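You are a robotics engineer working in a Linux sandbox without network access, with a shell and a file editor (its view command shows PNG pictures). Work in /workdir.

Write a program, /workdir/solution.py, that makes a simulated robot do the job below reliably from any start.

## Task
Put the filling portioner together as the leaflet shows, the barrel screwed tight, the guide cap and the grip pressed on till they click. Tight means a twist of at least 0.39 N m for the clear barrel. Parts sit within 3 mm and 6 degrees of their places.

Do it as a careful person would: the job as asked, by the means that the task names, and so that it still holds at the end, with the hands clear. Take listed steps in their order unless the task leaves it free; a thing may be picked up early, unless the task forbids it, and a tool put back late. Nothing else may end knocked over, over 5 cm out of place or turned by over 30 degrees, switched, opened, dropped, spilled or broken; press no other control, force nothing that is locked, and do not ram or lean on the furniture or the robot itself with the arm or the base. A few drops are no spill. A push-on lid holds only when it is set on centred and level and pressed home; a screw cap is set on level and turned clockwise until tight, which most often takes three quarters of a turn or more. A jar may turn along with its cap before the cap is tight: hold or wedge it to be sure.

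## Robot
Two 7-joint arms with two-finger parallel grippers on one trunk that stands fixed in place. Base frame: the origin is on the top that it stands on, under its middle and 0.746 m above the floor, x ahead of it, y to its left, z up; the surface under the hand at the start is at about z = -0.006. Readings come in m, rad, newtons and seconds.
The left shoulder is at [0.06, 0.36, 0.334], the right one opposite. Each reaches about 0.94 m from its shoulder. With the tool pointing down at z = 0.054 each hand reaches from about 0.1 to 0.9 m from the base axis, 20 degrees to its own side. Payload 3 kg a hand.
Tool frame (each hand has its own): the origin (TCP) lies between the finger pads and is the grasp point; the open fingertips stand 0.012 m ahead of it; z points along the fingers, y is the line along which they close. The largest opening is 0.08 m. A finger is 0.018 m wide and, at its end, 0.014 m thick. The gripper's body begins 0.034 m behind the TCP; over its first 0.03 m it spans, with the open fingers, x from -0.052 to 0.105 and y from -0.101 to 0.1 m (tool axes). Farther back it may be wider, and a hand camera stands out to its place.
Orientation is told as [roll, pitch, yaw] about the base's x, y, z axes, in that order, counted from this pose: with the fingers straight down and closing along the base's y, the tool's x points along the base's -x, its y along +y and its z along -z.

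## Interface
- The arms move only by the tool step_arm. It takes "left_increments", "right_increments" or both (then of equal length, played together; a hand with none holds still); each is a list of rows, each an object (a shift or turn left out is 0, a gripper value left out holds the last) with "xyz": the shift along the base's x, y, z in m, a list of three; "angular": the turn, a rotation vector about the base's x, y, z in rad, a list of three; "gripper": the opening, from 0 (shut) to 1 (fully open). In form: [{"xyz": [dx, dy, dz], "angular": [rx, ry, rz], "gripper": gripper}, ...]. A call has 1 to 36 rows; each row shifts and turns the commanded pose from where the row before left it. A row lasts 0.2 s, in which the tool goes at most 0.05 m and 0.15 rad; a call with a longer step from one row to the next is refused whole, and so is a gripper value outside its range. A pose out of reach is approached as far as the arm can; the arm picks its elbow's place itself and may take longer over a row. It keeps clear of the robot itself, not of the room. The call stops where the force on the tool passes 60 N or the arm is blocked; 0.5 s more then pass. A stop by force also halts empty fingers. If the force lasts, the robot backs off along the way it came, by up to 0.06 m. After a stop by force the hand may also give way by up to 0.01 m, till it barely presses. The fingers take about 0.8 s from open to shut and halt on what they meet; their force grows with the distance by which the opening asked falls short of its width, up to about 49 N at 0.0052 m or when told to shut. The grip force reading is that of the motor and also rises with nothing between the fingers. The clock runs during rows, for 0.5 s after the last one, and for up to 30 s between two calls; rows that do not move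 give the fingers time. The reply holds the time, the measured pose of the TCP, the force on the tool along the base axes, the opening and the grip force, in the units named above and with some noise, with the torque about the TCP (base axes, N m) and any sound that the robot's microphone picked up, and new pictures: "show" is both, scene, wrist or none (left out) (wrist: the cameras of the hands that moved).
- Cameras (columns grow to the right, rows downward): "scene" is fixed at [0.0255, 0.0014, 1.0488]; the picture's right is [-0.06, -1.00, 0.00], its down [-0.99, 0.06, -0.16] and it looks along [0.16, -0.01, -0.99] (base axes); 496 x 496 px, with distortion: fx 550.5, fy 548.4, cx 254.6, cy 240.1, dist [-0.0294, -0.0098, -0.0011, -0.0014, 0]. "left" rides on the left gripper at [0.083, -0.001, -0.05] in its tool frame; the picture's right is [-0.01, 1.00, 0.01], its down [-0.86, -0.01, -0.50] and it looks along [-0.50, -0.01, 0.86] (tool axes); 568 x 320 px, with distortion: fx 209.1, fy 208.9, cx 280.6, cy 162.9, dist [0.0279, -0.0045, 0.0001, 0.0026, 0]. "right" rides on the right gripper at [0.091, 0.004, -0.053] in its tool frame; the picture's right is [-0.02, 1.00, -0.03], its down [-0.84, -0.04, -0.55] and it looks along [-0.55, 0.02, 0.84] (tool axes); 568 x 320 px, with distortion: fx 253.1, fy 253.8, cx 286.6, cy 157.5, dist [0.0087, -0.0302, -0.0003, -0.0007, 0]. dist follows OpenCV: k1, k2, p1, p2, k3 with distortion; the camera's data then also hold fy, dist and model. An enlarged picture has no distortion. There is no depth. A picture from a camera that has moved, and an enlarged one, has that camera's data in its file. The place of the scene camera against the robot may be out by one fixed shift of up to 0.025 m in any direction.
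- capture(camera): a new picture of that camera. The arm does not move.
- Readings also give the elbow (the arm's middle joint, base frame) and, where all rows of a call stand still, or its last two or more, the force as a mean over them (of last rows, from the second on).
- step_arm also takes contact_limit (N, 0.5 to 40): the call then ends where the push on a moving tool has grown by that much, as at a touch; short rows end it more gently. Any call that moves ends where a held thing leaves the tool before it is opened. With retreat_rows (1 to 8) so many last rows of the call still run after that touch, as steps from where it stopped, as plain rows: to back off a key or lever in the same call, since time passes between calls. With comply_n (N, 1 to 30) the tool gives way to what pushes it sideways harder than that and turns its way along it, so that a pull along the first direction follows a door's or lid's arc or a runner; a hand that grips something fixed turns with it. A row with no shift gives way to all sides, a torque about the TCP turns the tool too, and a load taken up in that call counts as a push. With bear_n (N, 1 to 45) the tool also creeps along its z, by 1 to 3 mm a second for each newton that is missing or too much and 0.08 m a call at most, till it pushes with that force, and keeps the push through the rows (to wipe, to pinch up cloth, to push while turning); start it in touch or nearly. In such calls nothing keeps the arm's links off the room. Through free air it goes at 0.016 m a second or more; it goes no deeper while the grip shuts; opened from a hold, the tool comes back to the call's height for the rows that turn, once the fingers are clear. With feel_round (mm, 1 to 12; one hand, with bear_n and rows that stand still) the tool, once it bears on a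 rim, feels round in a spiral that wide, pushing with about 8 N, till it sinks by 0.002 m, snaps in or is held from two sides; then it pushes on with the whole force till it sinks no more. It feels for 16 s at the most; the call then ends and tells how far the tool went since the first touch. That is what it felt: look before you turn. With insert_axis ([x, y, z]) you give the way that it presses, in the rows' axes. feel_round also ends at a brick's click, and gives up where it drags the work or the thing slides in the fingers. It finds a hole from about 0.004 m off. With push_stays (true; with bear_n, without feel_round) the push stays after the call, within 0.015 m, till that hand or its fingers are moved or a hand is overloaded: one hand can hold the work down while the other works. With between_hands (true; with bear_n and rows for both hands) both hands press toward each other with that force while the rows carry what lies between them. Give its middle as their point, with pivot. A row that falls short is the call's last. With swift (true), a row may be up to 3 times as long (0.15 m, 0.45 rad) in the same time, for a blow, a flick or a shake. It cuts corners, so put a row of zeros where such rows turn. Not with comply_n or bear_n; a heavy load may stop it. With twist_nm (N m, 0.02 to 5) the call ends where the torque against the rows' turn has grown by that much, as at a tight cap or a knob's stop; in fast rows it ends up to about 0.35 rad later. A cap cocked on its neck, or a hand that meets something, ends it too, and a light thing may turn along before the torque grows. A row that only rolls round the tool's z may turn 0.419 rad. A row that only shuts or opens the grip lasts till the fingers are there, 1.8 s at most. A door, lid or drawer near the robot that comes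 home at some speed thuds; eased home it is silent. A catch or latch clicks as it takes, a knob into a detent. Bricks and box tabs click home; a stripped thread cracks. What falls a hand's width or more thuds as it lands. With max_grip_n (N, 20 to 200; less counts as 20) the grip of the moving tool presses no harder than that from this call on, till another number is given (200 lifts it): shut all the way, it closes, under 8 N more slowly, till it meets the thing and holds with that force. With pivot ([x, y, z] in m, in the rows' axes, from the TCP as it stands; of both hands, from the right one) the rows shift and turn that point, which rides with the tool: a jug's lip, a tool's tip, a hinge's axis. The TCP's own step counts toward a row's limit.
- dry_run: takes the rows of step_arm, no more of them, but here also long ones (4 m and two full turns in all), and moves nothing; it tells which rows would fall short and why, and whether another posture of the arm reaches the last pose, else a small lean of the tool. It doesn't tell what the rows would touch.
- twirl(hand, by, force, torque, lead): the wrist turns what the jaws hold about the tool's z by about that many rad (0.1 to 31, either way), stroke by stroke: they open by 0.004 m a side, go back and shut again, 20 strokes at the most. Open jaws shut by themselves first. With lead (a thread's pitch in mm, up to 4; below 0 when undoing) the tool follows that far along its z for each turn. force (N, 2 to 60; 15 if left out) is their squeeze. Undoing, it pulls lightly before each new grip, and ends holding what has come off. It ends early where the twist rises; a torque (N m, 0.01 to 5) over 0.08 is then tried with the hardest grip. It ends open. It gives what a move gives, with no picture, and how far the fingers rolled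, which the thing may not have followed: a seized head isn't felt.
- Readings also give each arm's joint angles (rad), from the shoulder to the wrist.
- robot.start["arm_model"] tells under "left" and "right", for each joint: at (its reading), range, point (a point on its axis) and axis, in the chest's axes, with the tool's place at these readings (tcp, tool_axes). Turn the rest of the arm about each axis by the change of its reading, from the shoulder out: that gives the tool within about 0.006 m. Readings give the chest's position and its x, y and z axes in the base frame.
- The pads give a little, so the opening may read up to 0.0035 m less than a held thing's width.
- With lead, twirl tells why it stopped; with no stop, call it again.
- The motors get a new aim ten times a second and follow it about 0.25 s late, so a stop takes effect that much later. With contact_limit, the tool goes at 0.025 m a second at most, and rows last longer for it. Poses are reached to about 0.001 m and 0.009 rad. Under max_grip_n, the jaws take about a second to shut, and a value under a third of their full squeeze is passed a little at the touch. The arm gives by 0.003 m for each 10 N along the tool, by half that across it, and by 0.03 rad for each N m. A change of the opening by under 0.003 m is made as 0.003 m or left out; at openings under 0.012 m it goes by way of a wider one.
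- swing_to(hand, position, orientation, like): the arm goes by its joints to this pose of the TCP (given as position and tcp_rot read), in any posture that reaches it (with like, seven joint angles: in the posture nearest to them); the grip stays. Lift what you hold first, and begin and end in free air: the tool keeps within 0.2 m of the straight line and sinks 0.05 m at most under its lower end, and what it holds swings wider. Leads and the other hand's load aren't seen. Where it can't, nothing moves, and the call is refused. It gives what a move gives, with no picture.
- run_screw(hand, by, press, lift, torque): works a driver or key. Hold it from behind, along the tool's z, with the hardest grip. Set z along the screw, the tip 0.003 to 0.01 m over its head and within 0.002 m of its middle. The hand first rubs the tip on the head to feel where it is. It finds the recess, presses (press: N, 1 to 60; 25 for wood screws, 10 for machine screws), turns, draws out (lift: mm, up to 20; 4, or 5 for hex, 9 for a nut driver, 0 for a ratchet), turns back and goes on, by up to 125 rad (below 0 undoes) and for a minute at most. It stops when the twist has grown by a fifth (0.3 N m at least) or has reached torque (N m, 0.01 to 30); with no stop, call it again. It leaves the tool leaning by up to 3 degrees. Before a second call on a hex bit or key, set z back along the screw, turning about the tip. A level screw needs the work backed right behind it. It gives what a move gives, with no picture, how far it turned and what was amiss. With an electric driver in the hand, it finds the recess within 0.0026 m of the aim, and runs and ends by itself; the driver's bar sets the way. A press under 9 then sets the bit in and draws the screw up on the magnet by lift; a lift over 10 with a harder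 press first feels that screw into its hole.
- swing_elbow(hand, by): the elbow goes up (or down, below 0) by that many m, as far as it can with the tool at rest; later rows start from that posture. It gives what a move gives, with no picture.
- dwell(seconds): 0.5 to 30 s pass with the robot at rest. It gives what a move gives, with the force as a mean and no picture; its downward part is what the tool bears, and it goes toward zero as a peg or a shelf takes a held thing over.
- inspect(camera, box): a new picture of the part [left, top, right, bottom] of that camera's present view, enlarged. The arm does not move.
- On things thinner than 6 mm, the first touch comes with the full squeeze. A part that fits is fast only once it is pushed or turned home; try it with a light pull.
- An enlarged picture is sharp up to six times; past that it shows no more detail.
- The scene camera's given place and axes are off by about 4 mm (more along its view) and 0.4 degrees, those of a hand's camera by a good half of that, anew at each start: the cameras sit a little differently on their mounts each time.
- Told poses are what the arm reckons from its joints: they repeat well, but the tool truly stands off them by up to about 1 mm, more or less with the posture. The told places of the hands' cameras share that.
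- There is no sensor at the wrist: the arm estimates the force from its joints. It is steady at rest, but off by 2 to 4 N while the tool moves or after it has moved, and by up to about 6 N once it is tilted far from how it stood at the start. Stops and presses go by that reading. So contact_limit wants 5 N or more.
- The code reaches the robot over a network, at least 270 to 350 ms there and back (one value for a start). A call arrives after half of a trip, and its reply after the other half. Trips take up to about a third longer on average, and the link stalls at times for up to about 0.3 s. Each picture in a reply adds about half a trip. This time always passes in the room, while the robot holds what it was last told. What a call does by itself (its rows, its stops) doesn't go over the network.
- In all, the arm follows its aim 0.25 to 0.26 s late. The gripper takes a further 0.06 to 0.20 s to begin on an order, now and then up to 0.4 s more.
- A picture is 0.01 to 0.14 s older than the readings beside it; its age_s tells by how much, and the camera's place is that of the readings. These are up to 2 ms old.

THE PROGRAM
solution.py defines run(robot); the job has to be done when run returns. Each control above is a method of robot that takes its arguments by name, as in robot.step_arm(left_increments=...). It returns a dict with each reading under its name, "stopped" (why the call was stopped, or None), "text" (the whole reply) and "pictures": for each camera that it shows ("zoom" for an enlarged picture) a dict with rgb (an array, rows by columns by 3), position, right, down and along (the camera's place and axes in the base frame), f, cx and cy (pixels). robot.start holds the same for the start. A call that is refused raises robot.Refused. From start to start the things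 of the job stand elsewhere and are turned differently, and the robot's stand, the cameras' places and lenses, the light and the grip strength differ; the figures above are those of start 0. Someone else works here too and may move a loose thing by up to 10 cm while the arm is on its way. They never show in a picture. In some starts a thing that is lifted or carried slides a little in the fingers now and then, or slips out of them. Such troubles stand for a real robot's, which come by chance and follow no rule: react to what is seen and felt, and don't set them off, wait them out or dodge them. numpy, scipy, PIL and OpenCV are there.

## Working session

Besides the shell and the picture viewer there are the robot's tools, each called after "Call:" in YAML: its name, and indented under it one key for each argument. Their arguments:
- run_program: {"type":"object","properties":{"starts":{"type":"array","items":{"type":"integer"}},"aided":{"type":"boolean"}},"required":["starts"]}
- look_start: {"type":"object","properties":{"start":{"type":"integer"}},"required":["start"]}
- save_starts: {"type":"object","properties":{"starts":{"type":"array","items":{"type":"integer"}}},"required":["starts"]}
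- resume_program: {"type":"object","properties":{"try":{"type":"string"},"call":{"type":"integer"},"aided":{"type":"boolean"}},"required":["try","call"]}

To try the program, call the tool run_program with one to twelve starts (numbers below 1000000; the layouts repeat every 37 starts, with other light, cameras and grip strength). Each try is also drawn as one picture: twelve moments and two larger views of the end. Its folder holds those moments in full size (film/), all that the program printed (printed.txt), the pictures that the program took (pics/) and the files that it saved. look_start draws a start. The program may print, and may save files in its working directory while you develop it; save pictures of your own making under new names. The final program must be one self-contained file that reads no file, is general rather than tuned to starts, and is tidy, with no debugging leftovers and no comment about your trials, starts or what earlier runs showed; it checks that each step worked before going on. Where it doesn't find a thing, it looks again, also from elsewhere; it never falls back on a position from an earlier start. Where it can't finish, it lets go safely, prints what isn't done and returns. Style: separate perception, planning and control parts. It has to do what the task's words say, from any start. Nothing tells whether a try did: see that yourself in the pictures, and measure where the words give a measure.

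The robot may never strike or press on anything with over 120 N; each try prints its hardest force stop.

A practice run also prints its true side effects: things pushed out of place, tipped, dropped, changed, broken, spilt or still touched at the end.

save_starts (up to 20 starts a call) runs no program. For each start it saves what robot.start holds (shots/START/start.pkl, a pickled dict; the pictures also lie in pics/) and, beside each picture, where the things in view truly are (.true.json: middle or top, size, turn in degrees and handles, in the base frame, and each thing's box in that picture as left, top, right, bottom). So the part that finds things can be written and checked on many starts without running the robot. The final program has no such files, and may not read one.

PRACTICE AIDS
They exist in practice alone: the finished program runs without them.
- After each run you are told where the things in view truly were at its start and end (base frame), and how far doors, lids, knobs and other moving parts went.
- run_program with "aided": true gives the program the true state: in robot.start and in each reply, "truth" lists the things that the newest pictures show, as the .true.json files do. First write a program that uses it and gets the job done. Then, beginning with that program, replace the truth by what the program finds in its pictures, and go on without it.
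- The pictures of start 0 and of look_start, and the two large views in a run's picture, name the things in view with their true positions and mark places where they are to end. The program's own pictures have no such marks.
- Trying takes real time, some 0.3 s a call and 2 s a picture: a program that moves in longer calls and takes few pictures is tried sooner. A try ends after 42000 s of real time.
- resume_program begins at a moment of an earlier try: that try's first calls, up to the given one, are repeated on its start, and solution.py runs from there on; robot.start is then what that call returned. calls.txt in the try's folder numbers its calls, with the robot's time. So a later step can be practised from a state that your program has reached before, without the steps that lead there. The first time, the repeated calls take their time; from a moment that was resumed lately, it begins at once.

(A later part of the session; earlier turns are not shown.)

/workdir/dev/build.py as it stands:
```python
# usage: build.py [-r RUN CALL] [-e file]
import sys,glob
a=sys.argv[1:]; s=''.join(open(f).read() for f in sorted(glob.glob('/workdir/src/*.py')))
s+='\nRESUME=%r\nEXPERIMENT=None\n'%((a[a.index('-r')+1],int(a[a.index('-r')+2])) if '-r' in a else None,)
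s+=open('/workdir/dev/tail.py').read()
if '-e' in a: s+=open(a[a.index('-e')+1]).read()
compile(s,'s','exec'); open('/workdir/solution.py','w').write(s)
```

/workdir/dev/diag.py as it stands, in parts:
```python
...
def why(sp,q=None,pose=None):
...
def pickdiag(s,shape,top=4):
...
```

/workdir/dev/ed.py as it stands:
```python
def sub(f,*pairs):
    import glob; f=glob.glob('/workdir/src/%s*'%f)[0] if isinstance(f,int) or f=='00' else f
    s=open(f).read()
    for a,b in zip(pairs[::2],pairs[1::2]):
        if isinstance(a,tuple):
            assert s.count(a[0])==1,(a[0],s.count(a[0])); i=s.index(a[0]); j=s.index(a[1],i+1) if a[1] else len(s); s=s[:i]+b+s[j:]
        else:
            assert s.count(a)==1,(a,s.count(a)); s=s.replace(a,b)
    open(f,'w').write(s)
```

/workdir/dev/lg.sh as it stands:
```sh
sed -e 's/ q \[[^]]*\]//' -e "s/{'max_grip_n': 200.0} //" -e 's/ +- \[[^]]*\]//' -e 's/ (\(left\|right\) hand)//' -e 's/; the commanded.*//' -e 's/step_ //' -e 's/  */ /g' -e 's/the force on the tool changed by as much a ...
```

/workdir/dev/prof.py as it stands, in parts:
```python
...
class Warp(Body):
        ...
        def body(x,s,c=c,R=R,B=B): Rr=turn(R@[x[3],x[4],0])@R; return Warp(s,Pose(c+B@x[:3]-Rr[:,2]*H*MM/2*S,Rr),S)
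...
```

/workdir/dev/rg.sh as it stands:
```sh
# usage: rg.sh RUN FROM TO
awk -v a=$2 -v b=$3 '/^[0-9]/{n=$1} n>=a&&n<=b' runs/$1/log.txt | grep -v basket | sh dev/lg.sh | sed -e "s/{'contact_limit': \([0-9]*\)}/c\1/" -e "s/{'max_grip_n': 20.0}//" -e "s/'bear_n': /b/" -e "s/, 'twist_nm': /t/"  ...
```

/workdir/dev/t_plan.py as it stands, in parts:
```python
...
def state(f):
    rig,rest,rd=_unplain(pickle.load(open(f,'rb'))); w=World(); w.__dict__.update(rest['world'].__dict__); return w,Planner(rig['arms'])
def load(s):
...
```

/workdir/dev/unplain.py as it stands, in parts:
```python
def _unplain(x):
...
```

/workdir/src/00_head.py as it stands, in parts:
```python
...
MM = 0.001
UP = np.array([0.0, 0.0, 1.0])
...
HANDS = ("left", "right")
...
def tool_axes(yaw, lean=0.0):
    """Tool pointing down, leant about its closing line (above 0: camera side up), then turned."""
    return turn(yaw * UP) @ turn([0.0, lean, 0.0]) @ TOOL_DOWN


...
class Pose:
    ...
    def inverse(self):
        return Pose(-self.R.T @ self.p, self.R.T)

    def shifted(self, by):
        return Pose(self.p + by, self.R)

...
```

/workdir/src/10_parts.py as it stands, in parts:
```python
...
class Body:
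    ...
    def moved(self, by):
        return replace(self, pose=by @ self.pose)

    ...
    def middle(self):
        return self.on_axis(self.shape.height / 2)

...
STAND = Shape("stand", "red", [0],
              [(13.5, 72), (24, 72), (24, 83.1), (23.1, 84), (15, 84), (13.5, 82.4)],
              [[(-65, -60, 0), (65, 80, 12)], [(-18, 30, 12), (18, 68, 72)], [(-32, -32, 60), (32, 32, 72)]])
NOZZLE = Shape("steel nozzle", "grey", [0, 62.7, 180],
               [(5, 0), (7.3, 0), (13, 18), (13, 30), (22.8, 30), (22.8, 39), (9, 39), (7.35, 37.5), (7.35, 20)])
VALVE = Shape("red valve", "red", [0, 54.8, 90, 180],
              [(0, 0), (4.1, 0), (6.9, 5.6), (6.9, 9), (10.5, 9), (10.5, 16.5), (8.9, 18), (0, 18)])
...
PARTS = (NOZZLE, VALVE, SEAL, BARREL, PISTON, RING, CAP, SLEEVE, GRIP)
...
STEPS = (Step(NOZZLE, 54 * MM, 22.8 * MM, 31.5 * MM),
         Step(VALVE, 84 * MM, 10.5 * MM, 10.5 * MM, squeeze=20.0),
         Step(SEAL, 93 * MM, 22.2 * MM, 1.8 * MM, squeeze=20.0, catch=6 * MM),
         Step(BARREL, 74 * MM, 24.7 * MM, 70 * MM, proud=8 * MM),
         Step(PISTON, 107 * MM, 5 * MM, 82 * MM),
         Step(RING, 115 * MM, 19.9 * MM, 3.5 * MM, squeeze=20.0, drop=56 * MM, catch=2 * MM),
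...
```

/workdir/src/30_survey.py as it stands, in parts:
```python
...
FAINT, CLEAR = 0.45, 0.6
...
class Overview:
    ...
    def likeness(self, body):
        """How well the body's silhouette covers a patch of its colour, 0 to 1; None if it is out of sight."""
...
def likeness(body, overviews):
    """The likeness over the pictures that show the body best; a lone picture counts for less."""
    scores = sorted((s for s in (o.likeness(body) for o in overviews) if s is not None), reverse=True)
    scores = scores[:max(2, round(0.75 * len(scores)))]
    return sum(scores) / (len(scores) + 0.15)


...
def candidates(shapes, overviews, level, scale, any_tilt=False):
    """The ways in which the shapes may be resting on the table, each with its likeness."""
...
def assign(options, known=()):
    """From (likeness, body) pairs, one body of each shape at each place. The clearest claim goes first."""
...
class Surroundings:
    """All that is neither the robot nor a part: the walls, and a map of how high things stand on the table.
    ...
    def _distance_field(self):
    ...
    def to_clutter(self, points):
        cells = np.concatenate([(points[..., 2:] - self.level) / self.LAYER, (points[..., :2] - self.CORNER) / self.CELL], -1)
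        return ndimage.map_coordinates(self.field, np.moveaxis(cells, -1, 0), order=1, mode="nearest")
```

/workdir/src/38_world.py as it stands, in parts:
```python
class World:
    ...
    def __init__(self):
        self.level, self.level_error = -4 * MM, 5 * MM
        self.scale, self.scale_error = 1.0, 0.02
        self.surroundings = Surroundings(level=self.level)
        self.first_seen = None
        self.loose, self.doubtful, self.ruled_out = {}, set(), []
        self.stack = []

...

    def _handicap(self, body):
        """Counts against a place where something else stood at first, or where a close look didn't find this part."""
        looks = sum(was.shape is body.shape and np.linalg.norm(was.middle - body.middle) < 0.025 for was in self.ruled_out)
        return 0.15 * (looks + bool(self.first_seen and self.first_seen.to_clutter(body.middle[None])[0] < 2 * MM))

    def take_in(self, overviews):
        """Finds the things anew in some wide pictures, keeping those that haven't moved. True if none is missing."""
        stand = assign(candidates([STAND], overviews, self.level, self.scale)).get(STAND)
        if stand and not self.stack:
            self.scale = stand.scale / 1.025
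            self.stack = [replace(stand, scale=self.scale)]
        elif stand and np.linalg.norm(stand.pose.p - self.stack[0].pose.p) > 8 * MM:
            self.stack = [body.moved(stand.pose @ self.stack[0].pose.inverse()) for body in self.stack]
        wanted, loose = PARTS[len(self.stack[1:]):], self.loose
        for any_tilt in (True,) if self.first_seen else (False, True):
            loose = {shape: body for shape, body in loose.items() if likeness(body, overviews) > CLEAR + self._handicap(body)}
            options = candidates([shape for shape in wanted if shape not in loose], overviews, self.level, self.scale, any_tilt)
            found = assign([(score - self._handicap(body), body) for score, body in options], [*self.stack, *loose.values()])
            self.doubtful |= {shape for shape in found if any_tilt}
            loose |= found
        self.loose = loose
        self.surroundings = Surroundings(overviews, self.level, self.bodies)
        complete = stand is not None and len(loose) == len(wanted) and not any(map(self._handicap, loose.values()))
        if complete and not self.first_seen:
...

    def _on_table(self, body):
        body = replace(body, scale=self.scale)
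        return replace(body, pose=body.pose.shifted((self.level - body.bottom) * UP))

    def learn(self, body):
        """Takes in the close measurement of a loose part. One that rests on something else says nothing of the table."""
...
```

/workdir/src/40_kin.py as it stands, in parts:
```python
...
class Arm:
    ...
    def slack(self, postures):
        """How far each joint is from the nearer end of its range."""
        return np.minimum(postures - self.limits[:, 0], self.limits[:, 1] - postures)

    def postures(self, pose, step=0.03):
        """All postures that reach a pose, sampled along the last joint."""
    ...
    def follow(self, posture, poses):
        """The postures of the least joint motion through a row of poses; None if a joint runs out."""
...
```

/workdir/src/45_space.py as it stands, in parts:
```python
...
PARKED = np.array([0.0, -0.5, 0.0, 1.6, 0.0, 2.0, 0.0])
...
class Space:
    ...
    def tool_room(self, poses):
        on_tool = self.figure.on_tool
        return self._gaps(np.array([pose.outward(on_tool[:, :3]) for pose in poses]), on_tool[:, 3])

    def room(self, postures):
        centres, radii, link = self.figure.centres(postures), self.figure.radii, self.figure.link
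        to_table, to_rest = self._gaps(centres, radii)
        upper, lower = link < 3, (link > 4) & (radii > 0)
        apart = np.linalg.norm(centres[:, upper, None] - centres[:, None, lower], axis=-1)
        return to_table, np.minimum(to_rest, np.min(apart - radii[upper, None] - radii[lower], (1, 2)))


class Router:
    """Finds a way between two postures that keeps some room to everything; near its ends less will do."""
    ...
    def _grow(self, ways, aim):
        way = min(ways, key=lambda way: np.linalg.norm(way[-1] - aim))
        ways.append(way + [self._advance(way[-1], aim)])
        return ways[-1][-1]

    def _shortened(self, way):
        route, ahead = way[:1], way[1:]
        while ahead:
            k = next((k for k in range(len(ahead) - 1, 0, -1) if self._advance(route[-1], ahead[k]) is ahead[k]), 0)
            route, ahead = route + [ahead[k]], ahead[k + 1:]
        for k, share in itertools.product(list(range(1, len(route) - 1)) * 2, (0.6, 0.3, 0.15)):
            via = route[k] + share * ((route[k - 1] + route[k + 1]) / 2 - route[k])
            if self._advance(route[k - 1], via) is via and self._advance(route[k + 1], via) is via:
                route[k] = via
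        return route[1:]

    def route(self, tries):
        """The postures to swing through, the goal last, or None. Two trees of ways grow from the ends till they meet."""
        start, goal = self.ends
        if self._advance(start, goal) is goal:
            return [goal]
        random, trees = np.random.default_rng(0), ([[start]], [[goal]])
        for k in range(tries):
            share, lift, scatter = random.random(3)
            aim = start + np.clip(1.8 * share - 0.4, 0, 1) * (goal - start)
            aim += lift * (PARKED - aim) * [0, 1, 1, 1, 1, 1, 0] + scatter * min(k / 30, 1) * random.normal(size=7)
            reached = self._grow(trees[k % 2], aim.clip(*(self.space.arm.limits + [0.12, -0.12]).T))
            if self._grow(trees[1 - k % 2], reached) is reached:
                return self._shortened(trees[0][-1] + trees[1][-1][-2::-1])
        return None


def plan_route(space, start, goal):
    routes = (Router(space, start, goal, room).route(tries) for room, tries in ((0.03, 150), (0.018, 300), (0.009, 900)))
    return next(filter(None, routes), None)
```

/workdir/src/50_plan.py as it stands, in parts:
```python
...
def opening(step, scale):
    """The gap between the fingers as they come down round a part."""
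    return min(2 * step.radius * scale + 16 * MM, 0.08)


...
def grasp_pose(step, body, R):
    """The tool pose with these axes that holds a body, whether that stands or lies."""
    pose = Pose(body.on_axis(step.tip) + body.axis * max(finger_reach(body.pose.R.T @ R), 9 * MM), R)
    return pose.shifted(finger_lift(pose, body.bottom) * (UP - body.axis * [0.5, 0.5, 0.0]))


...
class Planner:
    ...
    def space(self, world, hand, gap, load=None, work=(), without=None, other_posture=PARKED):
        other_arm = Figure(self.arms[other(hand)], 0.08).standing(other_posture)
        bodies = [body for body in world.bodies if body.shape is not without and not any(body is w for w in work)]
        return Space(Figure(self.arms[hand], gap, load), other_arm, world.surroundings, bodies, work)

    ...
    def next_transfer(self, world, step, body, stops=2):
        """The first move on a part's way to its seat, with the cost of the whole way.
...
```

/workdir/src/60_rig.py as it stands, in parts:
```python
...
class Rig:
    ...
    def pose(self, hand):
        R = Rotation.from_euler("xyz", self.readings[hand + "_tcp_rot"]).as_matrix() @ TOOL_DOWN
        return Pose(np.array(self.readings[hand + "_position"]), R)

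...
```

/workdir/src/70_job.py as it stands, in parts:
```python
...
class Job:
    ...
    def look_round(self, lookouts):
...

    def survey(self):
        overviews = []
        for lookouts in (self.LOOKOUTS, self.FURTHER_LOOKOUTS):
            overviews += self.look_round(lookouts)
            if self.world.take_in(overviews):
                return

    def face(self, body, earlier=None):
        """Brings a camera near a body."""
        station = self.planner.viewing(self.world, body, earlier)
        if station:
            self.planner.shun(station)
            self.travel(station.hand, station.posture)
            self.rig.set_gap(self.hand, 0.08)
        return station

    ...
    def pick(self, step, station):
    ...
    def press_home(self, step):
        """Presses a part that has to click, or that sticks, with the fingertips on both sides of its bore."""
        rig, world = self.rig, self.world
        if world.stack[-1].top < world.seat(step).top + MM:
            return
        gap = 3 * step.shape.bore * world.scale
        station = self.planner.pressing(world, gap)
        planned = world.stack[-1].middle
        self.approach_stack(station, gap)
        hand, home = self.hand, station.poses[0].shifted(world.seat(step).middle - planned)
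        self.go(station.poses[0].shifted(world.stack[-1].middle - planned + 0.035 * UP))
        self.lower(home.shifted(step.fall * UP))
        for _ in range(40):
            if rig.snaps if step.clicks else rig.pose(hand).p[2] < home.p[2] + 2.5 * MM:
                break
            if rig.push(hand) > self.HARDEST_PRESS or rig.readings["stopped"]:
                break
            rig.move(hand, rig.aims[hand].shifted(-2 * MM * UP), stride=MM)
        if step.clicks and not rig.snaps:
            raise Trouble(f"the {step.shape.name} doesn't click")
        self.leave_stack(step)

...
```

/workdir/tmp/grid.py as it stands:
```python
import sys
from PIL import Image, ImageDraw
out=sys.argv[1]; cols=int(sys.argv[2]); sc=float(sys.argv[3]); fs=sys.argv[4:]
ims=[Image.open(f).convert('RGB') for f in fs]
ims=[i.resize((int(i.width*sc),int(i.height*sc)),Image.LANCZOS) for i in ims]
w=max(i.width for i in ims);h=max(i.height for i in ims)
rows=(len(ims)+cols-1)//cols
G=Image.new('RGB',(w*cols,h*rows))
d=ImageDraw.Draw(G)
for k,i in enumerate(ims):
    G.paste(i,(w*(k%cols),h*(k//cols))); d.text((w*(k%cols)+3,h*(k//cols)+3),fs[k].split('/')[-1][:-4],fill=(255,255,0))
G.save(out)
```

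```bash
cd /workdir && sed -i 's/step.fall \* UP/step.proud * UP/' src/70_job.py && cat dev/diag.py | cut -c1-220 && cat > tmp/t.py <<'EOF'
__name__='x'; exec(open('/workdir/dev/t_plan.py').read())
w,P=load(26); step=STEPS[0]; b=w.loose[NOZZLE]; print(w.surroundings.walls)
for h in HANDS:
  sp=P.space(w,h,opening(step,b.scale),work=[b],without=NOZZLE)
  for le in (-.59,-.4,.6,.75,.9):
    o=[]
    for yaw in np.arange(48)*np.pi/24:
        g=grasp_pose(step,b,tool_axes(yaw,le)); r=min(x[0] for x in sp.tool_room([g]))
        if r>-.003:
            q=sp.arm.postures(g,.04); q=q[sp.arm.slack(q).min(1)>.08] if len(q) else q
            o.append('%.2f:%.0f/%d/%s'%(yaw,r*1000,len(q),'%.0f'%(1000*np.minimum(*sp.room(q)).max()) if len(q) else ''))
    print(h,le,*o)
EOF
python3 tmp/t.py; python3 tmp/grid.py tmp/a.png 2 1 shots/26/pics/000_scene.png runs/030_start26/film/$(ls runs/030_start26/film | sed -n 4p)
```

```text
__name__='x'; exec(open('/workdir/dev/t_plan.py').read())
def why(sp,q=None,pose=None):
    F=sp.figure
    if q is not None: c=F.centres([q]); r=F.radii; names=[f'L{l+1}' for l in F.link]
    else: c=pose.outward(F.on_tool[:,:3])[None]; r=F.on_tool[:,3]; names=['']*len(r)
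    n=len(F.on_tool); names[-n:]=(['back']+['hand']*5+['brk','cam','cam']+['palm']*7+['jaw']*n)[:n]
    D={'wall':sp.surroundings.to_walls(c),'clut':sp.surroundings.to_clutter(c),'fixed':sp._to_balls(c,sp.fixed)-.004,'own':sp._to_balls(c,sp.own)-.004,'table':c[...,2]-sp.surroundings.level+.003}
    D['own'][:,:-n]=1
    for k in('own','fixed'): D[k][:,-n]-=.014
    for b in sp.bodies: D[b.shape.name]=b.distance(c)
    for b in sp.work: d=b.distance(c); d[:,-F.jaw_count:]=1; D['W'+b.shape.name]=d
    o=sorted((round(float((d[0]-1.1*r-.003).min())*1000),k,names[(d[0]-1.1*r).argmin()]) for k,d in D.items())
    return [x for x in o if x[0]<15 and x[1:]!=('table','jaw')]
def upto(s,shape):
    w,P=load(s); step=STEPS[PARTS.index(shape)]
    for x in STEPS[:STEPS.index(step)]: del w.loose[x.shape]; w.stack.append(w.seat(x))
    return w,P
def pickdiag(s,shape,top=4):
    w,P=s if isinstance(s,tuple) else state(s) if isinstance(s,str) else upto(s,shape); step=STEPS[PARTS.index(shape)]; s=s if isinstance(s,int) else ''
    b=w.loose[shape]; print('---',s,shape.name,b.middle,b.axis); res=[]
    for h in HANDS:
        sp=P.space(w,h,opening(step,b.scale),work=[b],without=shape)
        for _,g in P._grasps(step,b):
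            for pose in g:
                R=pose.R; Q=sp.arm.postures(pose,0.05); Q=Q[sp.arm.slack(Q).min(1)>0.08]
                if len(Q)==0: continue
                rm=sp.room(Q); rm=np.where(rm[0]>0,rm[1],np.minimum(*rm)); res.append((rm.max(),h,round(np.arctan2(-R[0,1],R[1,1]),2),round(np.arcsin(R[2,0]),2),sp,Q[rm.argmax()]))
    for r in sorted(res,key=lambda r:-r[0])[:top]: print('%.0f'%(r[0]*1000),*r[1:4],why(r[4],r[5]),r[5].round(1))
[[ 0.995 -0.1   -0.719]
 [ 0.994 -0.107 -0.717]
 [-0.    -1.    -0.974]
 [-0.15  -0.989 -0.888]
 [-0.316 -0.949 -0.842]
 [ 0.97  -0.243 -0.829]
 [ 0.707 -0.707 -1.114]
 [ 1.    -0.    -0.77 ]
 [ 0.243  0.97  -0.675]
 [ 0.707  0.707 -0.891]
 [ 0.     1.    -0.58 ]
 [ 0.053  0.999 -0.582]
 [-0.095 -0.995 -0.915]
 [-0.124 -0.992 -0.899]
 [ 0.124  0.992 -0.6  ]
 [ 0.11   0.994 -0.592]
 [ 0.091  0.996 -0.586]
 [ 0.1    0.995 -0.589]]
left -0.59
left -0.4 2.23:-2/0/
left 0.6 4.71:1/0/ 4.84:4/0/ 4.97:3/0/ 5.11:2/0/
left 0.75 4.71:1/0/ 4.84:2/0/ 4.97:1/0/
left 0.9 4.71:-2/0/
right -0.59
right -0.4 2.23:-2/30/-28
right 0.6 4.71:1/0/ 4.84:4/0/ 4.97:3/2/-54 5.11:2/6/-55
right 0.75 4.71:1/24/-48 4.84:2/35/-52 4.97:1/45/-55
right 0.9 4.71:-2/78/-52
```

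View /workdir/tmp/a.png

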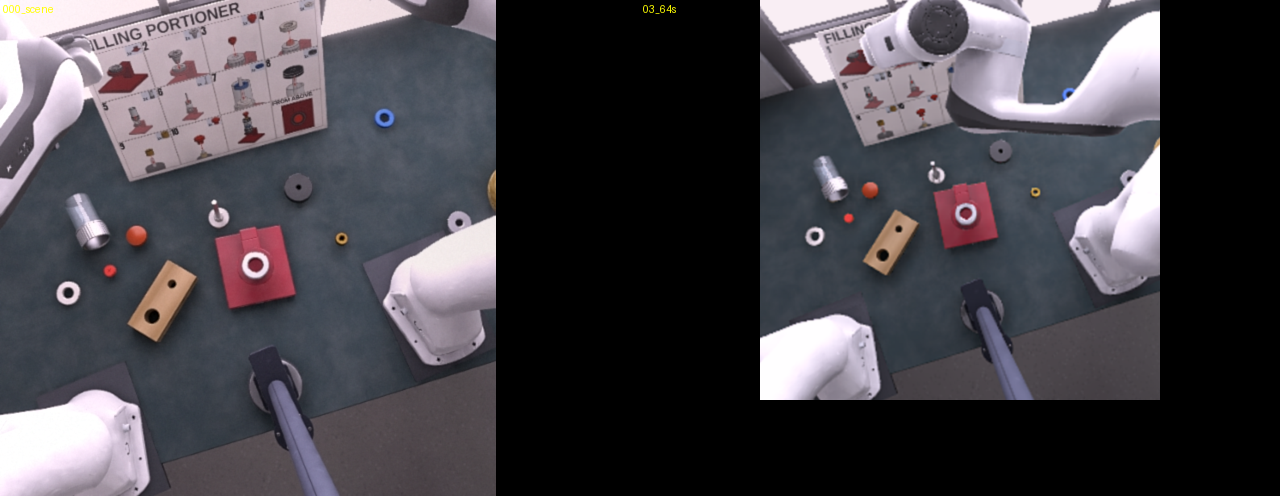

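```bash
cd /workdir && sed -i "s/-.004,'own'/-.016,'own'/; s/sp.own)-.004/sp.own)-.016/; /D\[k\]\[:,-n\]-=.014/d; s/-1.1\*r-.003/-1.1*r+(.003 if k not in('own','fixed') else -.003)/" dev/diag.py && cat > tmp/t.py <<'EOF'
exec(open('/workdir/dev/diag.py').read())
for s in (26,):
    w,P=load(s); S=w.surroundings
    m=(abs(S.places[...,0]-.2)<.2)&(abs(S.places[...,1]+.66)<.18)
    i,j=np.nonzero(m); print((S.heights[i.min():i.max():3,j.min():j.max():3]*100).round().astype(int))
pickdiag(26,NOZZLE,6)
w.surroundings.heights=np.where(m,np.minimum(S.heights,.055),S.heights); S.field=S._distance_field()
pickdiag((w,P),NOZZLE,6)
T=P.next_transfer(w,STEPS[0],w.loose[NOZZLE]); print(T and T.cost)
import itertools
for s in range(37):
    w,P=load(s); S=w.surroundings; lab,n=ndimage.label(S.heights>0)
    print(s,[(int(S.heights[lab==k].max()*1000),int(np.ptp(S.places[lab==k],axis=0).max()*1000)) for k in range(1,n+1) if (lab==k).sum()>20 and S.places[lab==k][:,0].mean()<.5],end=' ')
EOF
python3 tmp/t.py
```

```text
[[ 0  0  0  0  0  0  0  0  0  0  0  0  0  0  0  0  0  0  0  0]
 [ 0  0  0  0  0  0  0  0  0  0  0  0  0  0  0  0  0  0  0  0]
 [ 0  0  0  0  0  0  0  0  0  0  0  0  0  0  0  0  0  0  0  0]
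 [ 0  0  0  0  0  0  0  0  0  0  0  0  0  0  0  0  0  0  0  0]
 [ 0  0  0  0  0  0  0  0  1  2  2  0  0  0  0  0  0  0  0  0]
 [ 0  0  0  0  0  0  0  2  3  5  6  6  6  0  0  0  0  0  0  0]
 [ 4  0  0  0  0  0  2  4  6  7  9 10 11 11  0  0  0  0  0  0]
 [32  8  9  9  0  1  3  5  7  9 11 12 14 15 15  0  0  0  0  0]
 [32 32 32 32 13  2  4  6  8 10 12 14 16 17 19  0  0  0  0  0]
 [32 32 32 32 32 32 32 32 19 11 13 15 17 19 21  0  0  0  0  0]
 [32 32 32 32 32 32 32 32 32 32 32 17 18 20 23  0  0  0  0  0]
 [32 32 32 32 32  0  1 32 32 32 32 32 32 32 24  0  0  0  0  0]
 [32 32 32 32 32  0  0  0  7 32 32 32 32 32  0  0  0  0  0  0]
 [32 32 32 32  0  0  0  0  0  6 10 13  0  0  0  0  0  0  0  0]
 [ 8 32 32  0  0  0  0  0  0  0  0  0  0  0  0  0  0  0  0  0]
 [ 0  0  0  0  0  0  0  0  0  0  0  0  0  0  0  0  0  0  0  0]
 [ 0  0  0  0  0  0  0  0  0  0  0  0  0  0  0  0  0  0  0  0]
 [ 0  0  0  0  0  0  0  0  0  0  0  0  0  0  0  0  0  0  0  0]
 [ 0  0  0  0  0  0  0  0  0  0  0  0  0  0  0  0  0  0  0  0]
 [ 9  9  9  0  0  0  0  0  0  0  0  0  0  0  0  0  0  0  0  0]
 [ 9  9  9  9  9  0  0  0  0  0  0  0  0  0  0  0  0  0  0  0]
 [ 9  9  9  9  9  9  0  0  0  0  0  0  0  0  0  0  0  0  0  0]]
--- 26 steel nozzle [ 0.153 -0.472  0.017] [0. 0. 1.]
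1 right 2.36 -0.2 [(1, 'own', 'back'), (5, 'clut', 'L5')] [-1.3  0.3  0.7  2.9  2.4 -0.3  1. ]
-2 right -0.0 0.9 [(-2, 'clut', 'palm'), (-1, 'own', 'jaw')] [ 0.4  0.3 -0.7  2.9 -0.2  0.8 -0.2]
-5 right -0.0 0.9 [(-5, 'clut', 'palm'), (-5, 'own', 'jaw')] [-1.8 -1.2  2.1  2.9  1.   1.3 -1.1]
-5 right 2.62 -0.2 [(-5, 'clut', 'hand'), (3, 'own', 'back')] [ 1.8 -0.4 -2.3  3.   2.1 -0.3  1.1]
-6 right -0.0 0.75 [(-6, 'clut', 'palm'), (-5, 'own', 'jaw')] [ 1.1 -0.5 -1.9  3.  -1.1  1.2  0.4]
-7 right 0.26 0.9 [(-7, 'own', 'jaw')] [-1.7 -1.1  2.1  2.9  1.   1.1 -1.1]
---  steel nozzle [ 0.153 -0.472  0.017] [0. 0. 1.]
17 right 2.62 -0.4 [] [-0.9  0.5  0.2  2.7  2.8 -0.4  0.3]
16 right 2.36 -0.4 [] [ 1.8 -0.5 -2.5  2.7  2.6 -0.5  0.7]
15 right -1.05 0.75 [] [ 0.7 -0.5 -2.   2.9 -0.6  0.9  0.6]
14 right 2.62 -0.59 [(14, 'clut', 'palm')] [ 0.4 -1.5 -1.9  3.  -1.5  1.9 -2.4]
14 right 2.62 -0.59 [(14, 'clut', 'palm')] [ 0.4 -1.4 -1.9  2.9 -1.5  1.8 -2.4]
13 right 2.88 -0.59 [(13, 'clut', 'palm'), (14, 'own', 'jaw')] [-1.7 -1.4  2.   3.   1.4  1.5  2. ]
4.114170337087183
0 [(160, 198), (90, 180), (150, 47), (320, 293)] 1 [(80, 131), (320, 449), (80, 174)] 2 [(80, 173), (320, 461), (50, 155)] 3 [(60, 185), (80, 155), (69, 168), (320, 174)] 4 [(60, 131), (69, 155), (320, 552)] 5 [(80, 168), (69, 185), (320, 192), (80, 137)] 6 [(270, 240), (120, 185), (69, 150), (200, 318), (40, 173), (50, 150)] 7 [(320, 36), (69, 149), (320, 455), (69, 155)] 8 [(60, 144), (320, 174), (80, 168), (320, 293)] 9 [(50, 131), (320, 612)] 10 [(60, 144), (69, 162), (320, 510)] 11 [(320, 372), (320, 180), (60, 132), (320, 413)] 12 [(50, 144), (69, 186), (320, 221)] 13 [(320, 264), (69, 174), (60, 132), (320, 341)] 14 [(320, 480), (90, 137), (80, 168)] 15 [(240, 348), (60, 131), (320, 168)] 16 [(60, 192), (69, 174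), (320, 168), (50, 126)] 17 [(69, 143), (320, 389), (69, 168)] 18 [(320, 396), (60, 132), (320, 120)] 19 [(60, 137), (320, 353), (60, 162)] 20 [(69, 149), (320, 468), (80, 168)] 21 [(69, 185), (320, 246), (69, 168), (69, 119), (320, 455)] 22 [(320, 186), (50, 144), (80, 186)] 23 [(320, 546), (50, 138), (40, 204), (60, 203)] 24 [(320, 624), (80, 155), (50, 150), (69, 162), (50, 162)] 25 [(60, 149), (320, 630)] 26 [(320, 342), (60, 138), (90, 209)] 27 [(320, 498), (50, 138), (320, 341)] 28 [(50, 144), (69, 168), (320, 354)] 29 [(320, 210), (250, 396), (50, 155)] 30 [(320, 455), (50, 138), (320, 335)] 31 [(69, 162), (69, 144), (320, 335), (50, 144), (60, 156), (50, 161)] 32 [(320, 317), (80, 168), (40, 144), (60, 216), (69, 168)] 33 [(320, 492), (60, 132), (320, 360)] 34 [(320, 413), (170, 65), (320, 306)] 35 [(320, 311), (80, 174), (50, 143), (270, 342)] 36 [(69, 197), (320, 156), (320, 510), (50, 131), (320, 138)] 
```

```bash
cd /workdir && cat > tmp/e.py <<'EOF'
exec(open('dev/ed.py').read())
sub(38,'''        self.first_seen = None
''','',
('    def _handicap','    def _on_table'),'''    def _handicap(self, body):
        """Counts against a place where something else stood before, or where a close look didn't find this part."""
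        looks = sum(was.shape is body.shape and np.linalg.norm(was.middle - body.middle) < 0.025 for was in self.ruled_out)
        return 0.15 * (looks + (self.surroundings.to_clutter(body.middle[None])[0] < 2 * MM))

    def take_in(self, overviews):
        """Finds the things anew in some wide pictures, keeping those that haven't moved."""
        stand = assign(candidates([STAND], overviews, self.level, self.scale)).get(STAND)
        if stand and not self.stack:
            self.scale = stand.scale / 1.025
            self.stack = [replace(stand, scale=self.scale)]
            self.loose = assign(candidates(PARTS, overviews, self.level, self.scale), self.stack)
        elif stand and np.linalg.norm(stand.pose.p - self.stack[0].pose.p) > 8 * MM:
            self.stack = [body.moved(stand.pose @ self.stack[0].pose.inverse()) for body in self.stack]
        self.loose = {shape: body for shape, body in self.loose.items()
                      if shape not in self.doubtful and likeness(body, overviews) > CLEAR}
        missing = [shape for shape in PARTS[len(self.stack[1:]):] if shape not in self.loose]
        options = candidates(missing, overviews, self.level, self.scale, any_tilt=True)
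        self.loose |= assign([(score - self._handicap(body), body) for score, body in options], self.bodies)
        self.doubtful.update(missing)
        self.surroundings = Surroundings(overviews, self.level, self.bodies)

''')
sub(70,('    def survey(self)','    def face'),'''    def survey(self):
        """Looks the table over. The further lookouts are only safe to reach once there is a map."""
        overviews = list(self.look_round(self.LOOKOUTS))
        if not self.world.stack:
            self.world.take_in(overviews)
        self.world.take_in(overviews + list(self.look_round(self.FURTHER_LOOKOUTS)))

''')
EOF
python3 tmp/e.py; sh dev/rg.sh 030_start29 78 90 200 | cut -c1-200; ls runs/030_start29/state*
```

```text
79 swing l 169.1 dq 0.03 [509.4 327.1 392.8] [ 0. 0.59 -3. ] F [-1.1,-1.6,0.8] T 0.03 gap 80.0 0.0 
 # SURVEY True 10 stand 0.81 t0 e-1; nozzle 0.64 t0 e1; ring 0.81 t0 e2; cap 0.86 t0 e2; sleeve 0.73 t0 e2; ring 0.86 t0 e2; grip 0.73 t0 e1; barrel 0.80 t94 e2; piston 0.70 t0 e1; valve 0.73 t180 e2;
 # MARK 80 ['steel nozzle'] level -6.0 scale 1.0487 cpu 44
 # TRUTH steel nozzle [[0.191,0.092,0.071],121.0,0,[0.05,0.091]]
 # TRUTH portioner stand [[0.201,0.093,0.037],-84.0,0,[-0.007,0.082]]
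81 swing l 178.4 dq 0.06 [ 267.3 -179.1 137.1] [ 0. -0.3 2.62] F [-0.5,-0.9,-0.5] T 0.15 gap 80.0 0.1 
82 l 179.4 [ 267.5 -179. 137.8] [ 0. -0.3 2.62] F [-0.7,-1.7,-0.4] T 0.19 gap 80.0 0.1 
84 swing l 186.1 dq 0.02 [ 210.4 -122.7 137.7] [-0. -0.3 -1.04] F [-0.7,-1.6,0.1] T 0.19 gap 80.0 0.0 
85 l 187.1 [ 210.4 -122.7 137.7] [-0. -0.3 -1.04] F [-0.6,-1.4,0.4] T 0.19 gap 80.0 0.0 
 # measure ident0 red valve [ 0.94 -0.93 -3.39 13.04] tilt 55 sup 0.82 scale 1.0624 bottom -7.5 ERR [-0.25 -0.33 -0.41] 54
 # measure ident1 red valve [ 0.94 -0.93 -3.39 13.04] tilt 55 sup 0.82 scale 1.0624 bottom -7.5 ERR [-0.25 -0.33 -0.41] 54
 # PLAN red valve tilt 55 right lean 0.90 -> -0.06 seated cost 2.7
87 swing l 199.6 dq 0.05 [516.5 69.1 420.6] [ 0.12 -0.2 -0.43] F [-1.5,-0.8,0.8] T 0.12 gap 80.0 0.1 
88 swing l 201.8 dq 0.01 [382.3 359.6 695.3] [ 0. -0.04 -0. ] F [-1.6,-0.3,-0.5] T 0.14 gap 80.0 0.1 
 # TROUBLE 88 no free way for the right arm ['pick','arrive','travel','swing']
89 dwell r 213.3 {'seconds': 1.0} [ 382.2 -360.3 695. ] [ 0. -0.04 0. ] F [-1.2,0.9,-1.3] T -0.11 gap 80.0 0.0 
90 swing r 215.7 dq 0.01 [ 323.2 -384.7 414. ] [ 0. 0.46 -0. ] F [-2.0,-1.4,-3.4] T -0.01 gap 80.0 0.1 
runs/030_start29/state110.pkl
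runs/030_start29/state137.pkl
runs/030_start29/state178.pkl
runs/030_start29/state227.pkl
runs/030_start29/state277.pkl
runs/030_start29/state30.pkl
runs/030_start29/state4.pkl
runs/030_start29/state50.pkl
runs/030_start29/state80.pkl
```

```bash
cd /workdir && cat > tmp/e.py <<'EOF'
exec(open('dev/ed.py').read())
sub(38,('        self.loose = {shape: body for shape, body in self.loose.items()\n','        self.loose |= assign'),'''        options = [(score, body) for body in self.loose.values() if (score := likeness(body, overviews)) > FAINT]
        self.loose = {body.shape: body for score, body in options if score > CLEAR and body.shape not in self.doubtful}
        missing = [shape for shape in PARTS[len(self.stack[1:]):] if shape not in self.loose]
        options += candidates(missing, overviews, self.level, self.scale, any_tilt=True)
''')
EOF
python3 tmp/e.py; cat > tmp/t.py <<'EOF'
exec(open('/workdir/dev/diag.py').read())
w,P=state('runs/030_start29/state80.pkl')
v,found,scr,T=_unplain(pickle.load(open(glob.glob('runs/030_start29/m086_ident0*.pkl')[0],'rb'))); w.learn(found[0])
T=P.next_transfer(w,STEPS[1],w.loose[VALVE]); q=T.pick.posture; print(T.pick.hand,T.pick.cost,q,T.pick.poses[-1].p)
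sp=P.space(w,T.pick.hand,.08); print(why(sp,q))
for a in np.linspace(0,1,11): print('%.1f'%a,why(sp,q+a*(PARKED-q)))
for room,tries in ((.03,150),(.018,300),(.009,900),(.009,4000)):
    t0=time.time(); r=Router(sp,PARKED,q,room).route(tries); print(r and len(r),time.time()-t0)
EOF
python3 tmp/t.py
```

```text
right 2.3030649522290165 [-1.544  1.208  0.629  2.933 -2.425  0.142 -3.17 ] [ 0.23  -0.171  0.075]
[]
0.0 []
0.1 [(-10, 'clut', 'L6')]
0.2 [(-54, 'clut', 'L6')]
0.3 [(-54, 'clut', 'L6')]
0.4 [(-44, 'clut', 'L5')]
0.5 [(-50, 'clut', 'L7')]
0.6 [(11, 'clut', 'back')]
0.7 []
0.8 []
0.9 []
1.0 []
None 0.8568177223205566
None 1.7314951419830322
None 6.767529010772705
3 7.5831732749938965
```

```bash
cd /workdir && cat > tmp/e.py <<'EOF'
exec(open('dev/ed.py').read())
sub(45,'''    def _shortened(self, way):''','''    def _sapling(self, posture):
        """A tree that begins with the way straight up."""
        arm, ways = self.space.arm, [[posture]]
        while len(ways) < 6 and (path := arm.follow(posture, [arm.pose(posture).shifted(0.05 * UP)])) is not None:
            posture = self._grow(ways, path[0])
        return ways

    def _shortened(self, way):''','([[start]], [[goal]])','(self._sapling(start), self._sapling(goal))','(0.009, 900)','(0.009, 2500)')
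EOF
python3 tmp/e.py; python3 tmp/t.py | tail -4; python3 dev/build.py
```

```text
None 0.9633100032806396
None 1.8866369724273682
None 6.615807771682739
3 7.460940837860107
```

Call:
run_program:
  starts: [8,26,36]
  aided: true

```text
start 8: the program ran to its end; ended at 1292 s after 609 calls; force stops 0; side effects: none; picture: runs/032_start8/film.png
truly, at the start (base frame, m): portioner stand middle [0.265, -0.091, 0.039], turned -83.0 degrees; white seal ring middle [0.286, 0.369, -0.001], turned 96.0 degrees; piston middle [0.247, -0.361, 0.051], turned -155.0 degrees; blue piston ring middle [0.06, -0.514, -0.001], turned -96.0 degrees; brass portion sleeve middle [0.268, -0.28, 0.004], turned -164.0 degrees; clear barrel middle [0.336, 0.215, 0.024], turned -7.0 degrees; black guide cap middle [0.399, -0.039, 0.002], turned -100.0 degrees; portioner leaflet middle [0.589, 0.019, 0.126], turned -87.0 degrees; small bamboo basket middle [0.306, -0.635, 0.019], turned -95.0 degrees
truly, at the end (base frame, m): portioner stand middle [0.265, -0.091, 0.039], turned -86.0 degrees; piston middle [0.255, -0.092, 0.165], turned -36.0 degrees; blue piston ring middle [0.077, -0.684, -0.001], turned -133.0 degrees; brass portion sleeve middle [0.268, -0.28, 0.004], turned -164.0 degrees; clear barrel middle [0.255, -0.092, 0.126], turned -17.0 degrees; black guide cap middle [0.399, -0.039, 0.002], turned -100.0 degrees; small bamboo basket middle [0.306, -0.635, 0.019], turned -95.0 degrees; small bamboo basket middle [0.288, -0.834, 0.019], turned -133.0 degrees; steaming pan middle [0.287, -0.998, 0.025], turned -90.0 degrees
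T 57 the steel nozzle isn't seen in the fingers
T 62 the steel nozzle isn't seen in the fingers
T 117 the left arm stopped on its way
T 233 the left arm stopped on its way
T 382 the left hand was held up
T 459 the right arm stopped on its way
T 510 the right hand was held up
T 563 the right hand was held up
T 608 the blue piston ring isn't where it seemed to be
Stopped: the blue piston ring isn't where it seemed to be. Not done: blue piston ring put in its place; blue piston ring settled on the piston; black guide cap put in its place; black guide cap pressed home; brass portion sleeve put in its place; brass portion sleeve pressed home; red piston grip put in its place; red piston grip pressed home

start 26: the program ran to its end; ended at 1000 s after 503 calls; force stops 0; side effects: none; picture: runs/032_start26/film.png
truly, at the start (base frame, m): portioner stand middle [0.236, -0.052, 0.042], turned -100.0 degrees; steel nozzle middle [0.155, -0.472, 0.018], turned 153.0 degrees; red valve middle [0.34, 0.227, 0.007], turned -152.0 degrees; white seal ring middle [0.331, 0.324, 0.002], turned 24.0 degrees; piston middle [0.363, -0.022, 0.054], turned 95.0 degrees; blue piston ring middle [0.436, -0.443, 0.002], turned 51.0 degrees; brass portion sleeve middle [0.221, -0.241, 0.007], turned -158.0 degrees; clear barrel middle [0.453, 0.236, 0.027], turned 8.0 degrees; black guide cap middle [0.358, -0.202, 0.006], turned -152.0 degrees; red piston grip middle [0.386, 0.15, 0.014], turned -69.0 degrees; portioner leaflet middle [0.589, -0.106, 0.138], turned -96.0 degrees; drying block middle [0.239, 0.145, 0.015], turned -53.0 degrees
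truly, at the end (base frame, m): portioner stand middle [0.235, -0.052, 0.042], turned -100.0 degrees; piston middle [0.225, -0.051, 0.168], turned 19.0 degrees; blue piston ring middle [0.225, -0.051, 0.124], turned 95.0 degrees; brass portion sleeve middle [0.225, -0.052, 0.202], turned -53.0 degrees; clear barrel middle [0.225, -0.05, 0.129], turned 174.0 degrees; black guide cap middle [0.225, -0.051, 0.184], turned 163.0 degrees; red piston grip middle [0.225, -0.052, 0.23], turned -7.0 degrees; drying block middle [0.239, 0.145, 0.015], turned -53.0 degrees
T 52 the right hand was held up
T 377 the red piston grip isn't seen where it should be
T 420 the red piston grip doesn't click
T 462 the red piston grip doesn't click
T 500 the red piston grip isn't seen where it should be
Stopped: the red piston grip isn't seen where it should be. Not done: red piston grip pressed home

start 36: the program ran to its end; ended at 836 s after 420 calls; force stops 0; side effects: none; picture: runs/032_start36/film.png
truly, at the start (base frame, m): portioner stand middle [0.273, 0.117, 0.036], turned -83.0 degrees; steel nozzle middle [0.43, 0.42, 0.015], turned 114.0 degrees; red valve middle [0.386, 0.274, 0.005], turned 179.0 degrees; white seal ring middle [0.448, -0.026, 0.001], turned 157.0 degrees; piston middle [0.319, -0.226, 0.047], turned -153.0 degrees; blue piston ring middle [0.052, -0.093, 0.001], turned 16.0 degrees; brass portion sleeve middle [0.254, -0.321, 0.005], turned -161.0 degrees; clear barrel middle [0.349, -0.029, 0.023], turned 10.0 degrees; black guide cap middle [0.446, -0.169, 0.004], turned -96.0 degrees; red piston grip middle [0.15, -0.119, 0.011], turned 37.0 degrees; portioner leaflet middle [0.624, 0.058, 0.128], turned -97.0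 degrees; small bamboo basket middle [0.43, -0.609, 0.02], turned -101.0 degrees; small bamboo basket middle [0.311, -0.457, 0.02], turned -61.0 degrees
truly, at the end (base frame, m): portioner stand middle [0.273, 0.12, 0.036], turned -85.0 degrees; piston middle [0.264, 0.118, 0.147], turned -139.0 degrees; blue piston ring middle [0.264, 0.118, 0.108], turned -56.0 degrees; brass portion sleeve middle [0.254, -0.321, 0.005], turned -161.0 degrees; clear barrel middle [0.264, 0.119, 0.113], turned -138.0 degrees; black guide cap middle [0.264, 0.118, 0.161], turned -24.0 degrees; red piston grip middle [0.15, -0.119, 0.011], turned 37.0 degrees; drying block middle [0.315, 0.292, 0.012], turned -108.0 degrees; portioner leaflet middle [0.624, 0.058, 0.128], turned -97.0 degrees
T 285 the black guide cap doesn't click
T 329 the black guide cap doesn't click
T 372 the black guide cap doesn't click
T 416 the black guide cap doesn't click
Stopped: the black guide cap doesn't click. Not done: black guide cap pressed home; brass portion sleeve put in its place; brass portion sleeve pressed home; red piston grip put in its place; red piston grip pressed home
```

```bash
cd /workdir; sh dev/rg.sh 032_start36 255 286 175
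```

```text
255 r 524.1  [264.8 117.6 185.8] [ 0. -0. 2.62] F [-0.1,-1.8,-0.6] T 0.07 gap 9.0 27.7 
256 r 526.7 [264.6 117.8 185.8] [ 0. -0. 1.42] F [-1.2,-1.9,-0.9] T 0.04 gap 9.0 27.1 
257 r 529.3 [264.8 117.9 185.8] [ 0. -0. 2.62] F [-1.1,-2.0,-0.4] T -0.27 gap 9.0 27.3 
258 r 530.7 [264.8 117.9 185.7] [0. 0. 2.62] F [-1.0,-2.3,-0.5] T -0.27 gap 25.1 0.0 
259 r 532.5 [265.1 116.8 290.8] [ 0. -0. 2.62] F [-0.1,-0.4,-1.2] T -0.1 gap 25.1 0.1 
 # measure seat blue piston ring [ 0.1 -1.05 1.5 0. ] tilt 1 sup 0.78 scale 0.9350 bottom 106.1 ERR [ 0.57 -0.82 2.6 ] 0
 # measure seat blue piston ring [ 0.1 -1.05 1.5 0. ] tilt 1 sup 0.78 scale 0.9350 bottom 106.1 ERR [ 0.57 -0.82 2.6 ] 0
 # MARK 260 ['blue piston ring'] level -3.3 scale 0.9395 cpu 57
 # TRUTH portioner stand [[0.273,0.12,0.036],-85.0,0,[-0.004,0.075]]
 # TRUTH blue piston ring [[0.264,0.118,0.108],-56.0,0,[0.102,0.115]]
 # PLAN black guide cap tilt 0 right lean 0.00 -> 0.00 seated cost 0.4
261 swing r 535.8 dq 0.02 [ 445.5 -170.2 120.6] [-0. 0. 0.78] F [0.4,-1.1,-0.9] T -0.1 gap 25.1 0.0 
262 r 537.2 [ 445.7 -170.2 120.6] [0. 0. 0.78] F [0.4,-1.3,-0.6] T -0.06 gap 69.1 0.0 
 # measure loose black guide cap [-0.26 0.02 0.09 0.53] tilt 0 sup 0.91 scale 0.9400 bottom -3.2 ERR [-0.92 -1.05 0.28] 0
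264 r 539.2 [ 444.9 -170.5 50.1] [0. 0. 0.78] F [-1.0,-1.6,0.4] T 0.04 gap 69.1 0.1 
 # measure loose black guide cap [-0.04 -0.04 0.18 -1.94] tilt 0 sup 0.86 scale 0.9382 bottom -3.0 ERR [-0.96 -1.09 0.46] 0
266 r 542.2 c10 [ 445.4 -170.3 15.5] [0. 0. 0.78] F [-1.1,-1.0,0.2] T 0.08 gap 69.1 0.2 
267 r 544.1 [ 445.4 -170.3 15.6] [0. 0. 0.78] F [-1.0,-1.0,0.2] T 0.08 gap 51.9 46.9 
268 r 545.9 [ 445. -170.4 120.7] [0. 0. 0.78] F [-0.2,-1.3,-1.4] T -0.05 gap 51.9 46.6 
269 swing r 548.1 dq 0.04 [264. 117.9 288.9] [-0. 0. 2.09] F [-0.5,-0.8,-0.2] T -0.07 gap 51.9 47.1 
 # measure held black guide cap [-0.76 0.48 -0.13 1.77] tilt 0 sup 0.89 scale 0.9392 bottom 269.0 ERR [-0.19 -0.18 -0.29] 0
 # measure stack piston [-0.18 -0.08 -0.25 -0.35] tilt 0 sup 0.83 scale 0.9388 bottom 97.0 ERR [0.28 0.15 0.24] 0
272 r 550.6 [264.4 117.8 228.4] [ 0. -0. 2.09] F [-0.3,-1.6,0.0] T -0.02 gap 51.9 47.0 
 # measure held black guide cap [ 0.13 -0.11 0.03 1.99] tilt 0 sup 0.93 scale 0.9392 bottom 209.1 ERR [ 0.14 -1.28 -0.3 ] 0
 # measure stack piston [-0.19 0.05 -0.4 1.72] tilt 0 sup 0.82 scale 0.9405 bottom 96.5 ERR [ 0.1 0.2 -0.16] 0
275 r 553.1 [264.5 117.9 220.8] [ 0. -0. 2.09] F [-0.4,-1.0,-0.1] T 0.04 gap 51.9 46.8 
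276 r 558.2 c8 [264.2 117.5 173.2] [ 0. -0. 2.09] F [0.2,-2.0,0.7] T 0.03 gap 51.9 46.9 stopped in row 22: touch
 # LOWER 0.6
277 r 559.4 [264.3 117.5 173.1] [ 0. -0. 2.09] F [0.1,-2.0,0.4] T 0.03 gap 68.9 0.0 
278 r 561.2 [264.3 117.6 289. ] [ 0. -0. 2.09] F [-0.3,-1.6,0.2] T -0.32 gap 68.9 0.1 
 # measure seat black guide cap [ 0.03 -0.46 0.62 0. ] tilt 0 sup 0.85 scale 0.9405 bottom 153.8 ERR [ 0.13 -1.26 0.56] 0
 # measure seat black guide cap [ 0.03 -0.46 0.62 0. ] tilt 0 sup 0.85 scale 0.9405 bottom 153.8 ERR [ 0.13 -1.26 0.56] 0
 # MARK 279 ['black guide cap'] level -3.2 scale 0.9392 cpu 58
 # TRUTH portioner stand [[0.273,0.12,0.036],-85.0,0,[-0.004,0.075]]
 # TRUTH black guide cap [[0.264,0.119,0.161],-21.0,0,[0.154,0.169]]
280 r 563.6 [264.3 117.8 288.7] [ 0. -0. 2.09] F [-0.5,-1.4,0.4] T -0.31 gap 16.3 0.0 
 # measure stack black guide cap [-0.03 -0.27 0.13 0.16] tilt 0 sup 0.86 scale 0.9406 bottom 153.5 ERR [ 0.06 -1.07 0.07] 0
282 r 565.6 [264.1 118.5 225.4] [0. 0. 2.1] F [0.0,-1.0,-0.5] T 0.01 gap 16.3 0.0 
 # measure stack black guide cap [ 0.26 -0.17 0.74 -3.61] tilt 0 sup 0.85 scale 0.9372 bottom 154.3 ERR [ 0.32 -1.23 0.82] 0
284 r 567.4 [264. 118.1 217. ] [ 0. -0. 2.1] F [0.5,-0.4,-0.3] T -0.07 gap 16.3 0.1 
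285 r 571.8 c8 [263.8 118.8 180.8] [0. 0. 2.1] F [-1.4,-1.5,0.6] T 0.06 gap 16.3 0.1 stopped in row 17: touch
 # LOWER -0.6
 # TROUBLE 285 the black guide cap doesn't click ['run','_p','persist','press_home']
286 dwell r 573.6 {'seconds': 1.0} [264.3 117.7 180.9] [ 0. -0. 2.1] F [-0.4,-1.1,0.2] T 0.01 gap 16.3 0.0 
```

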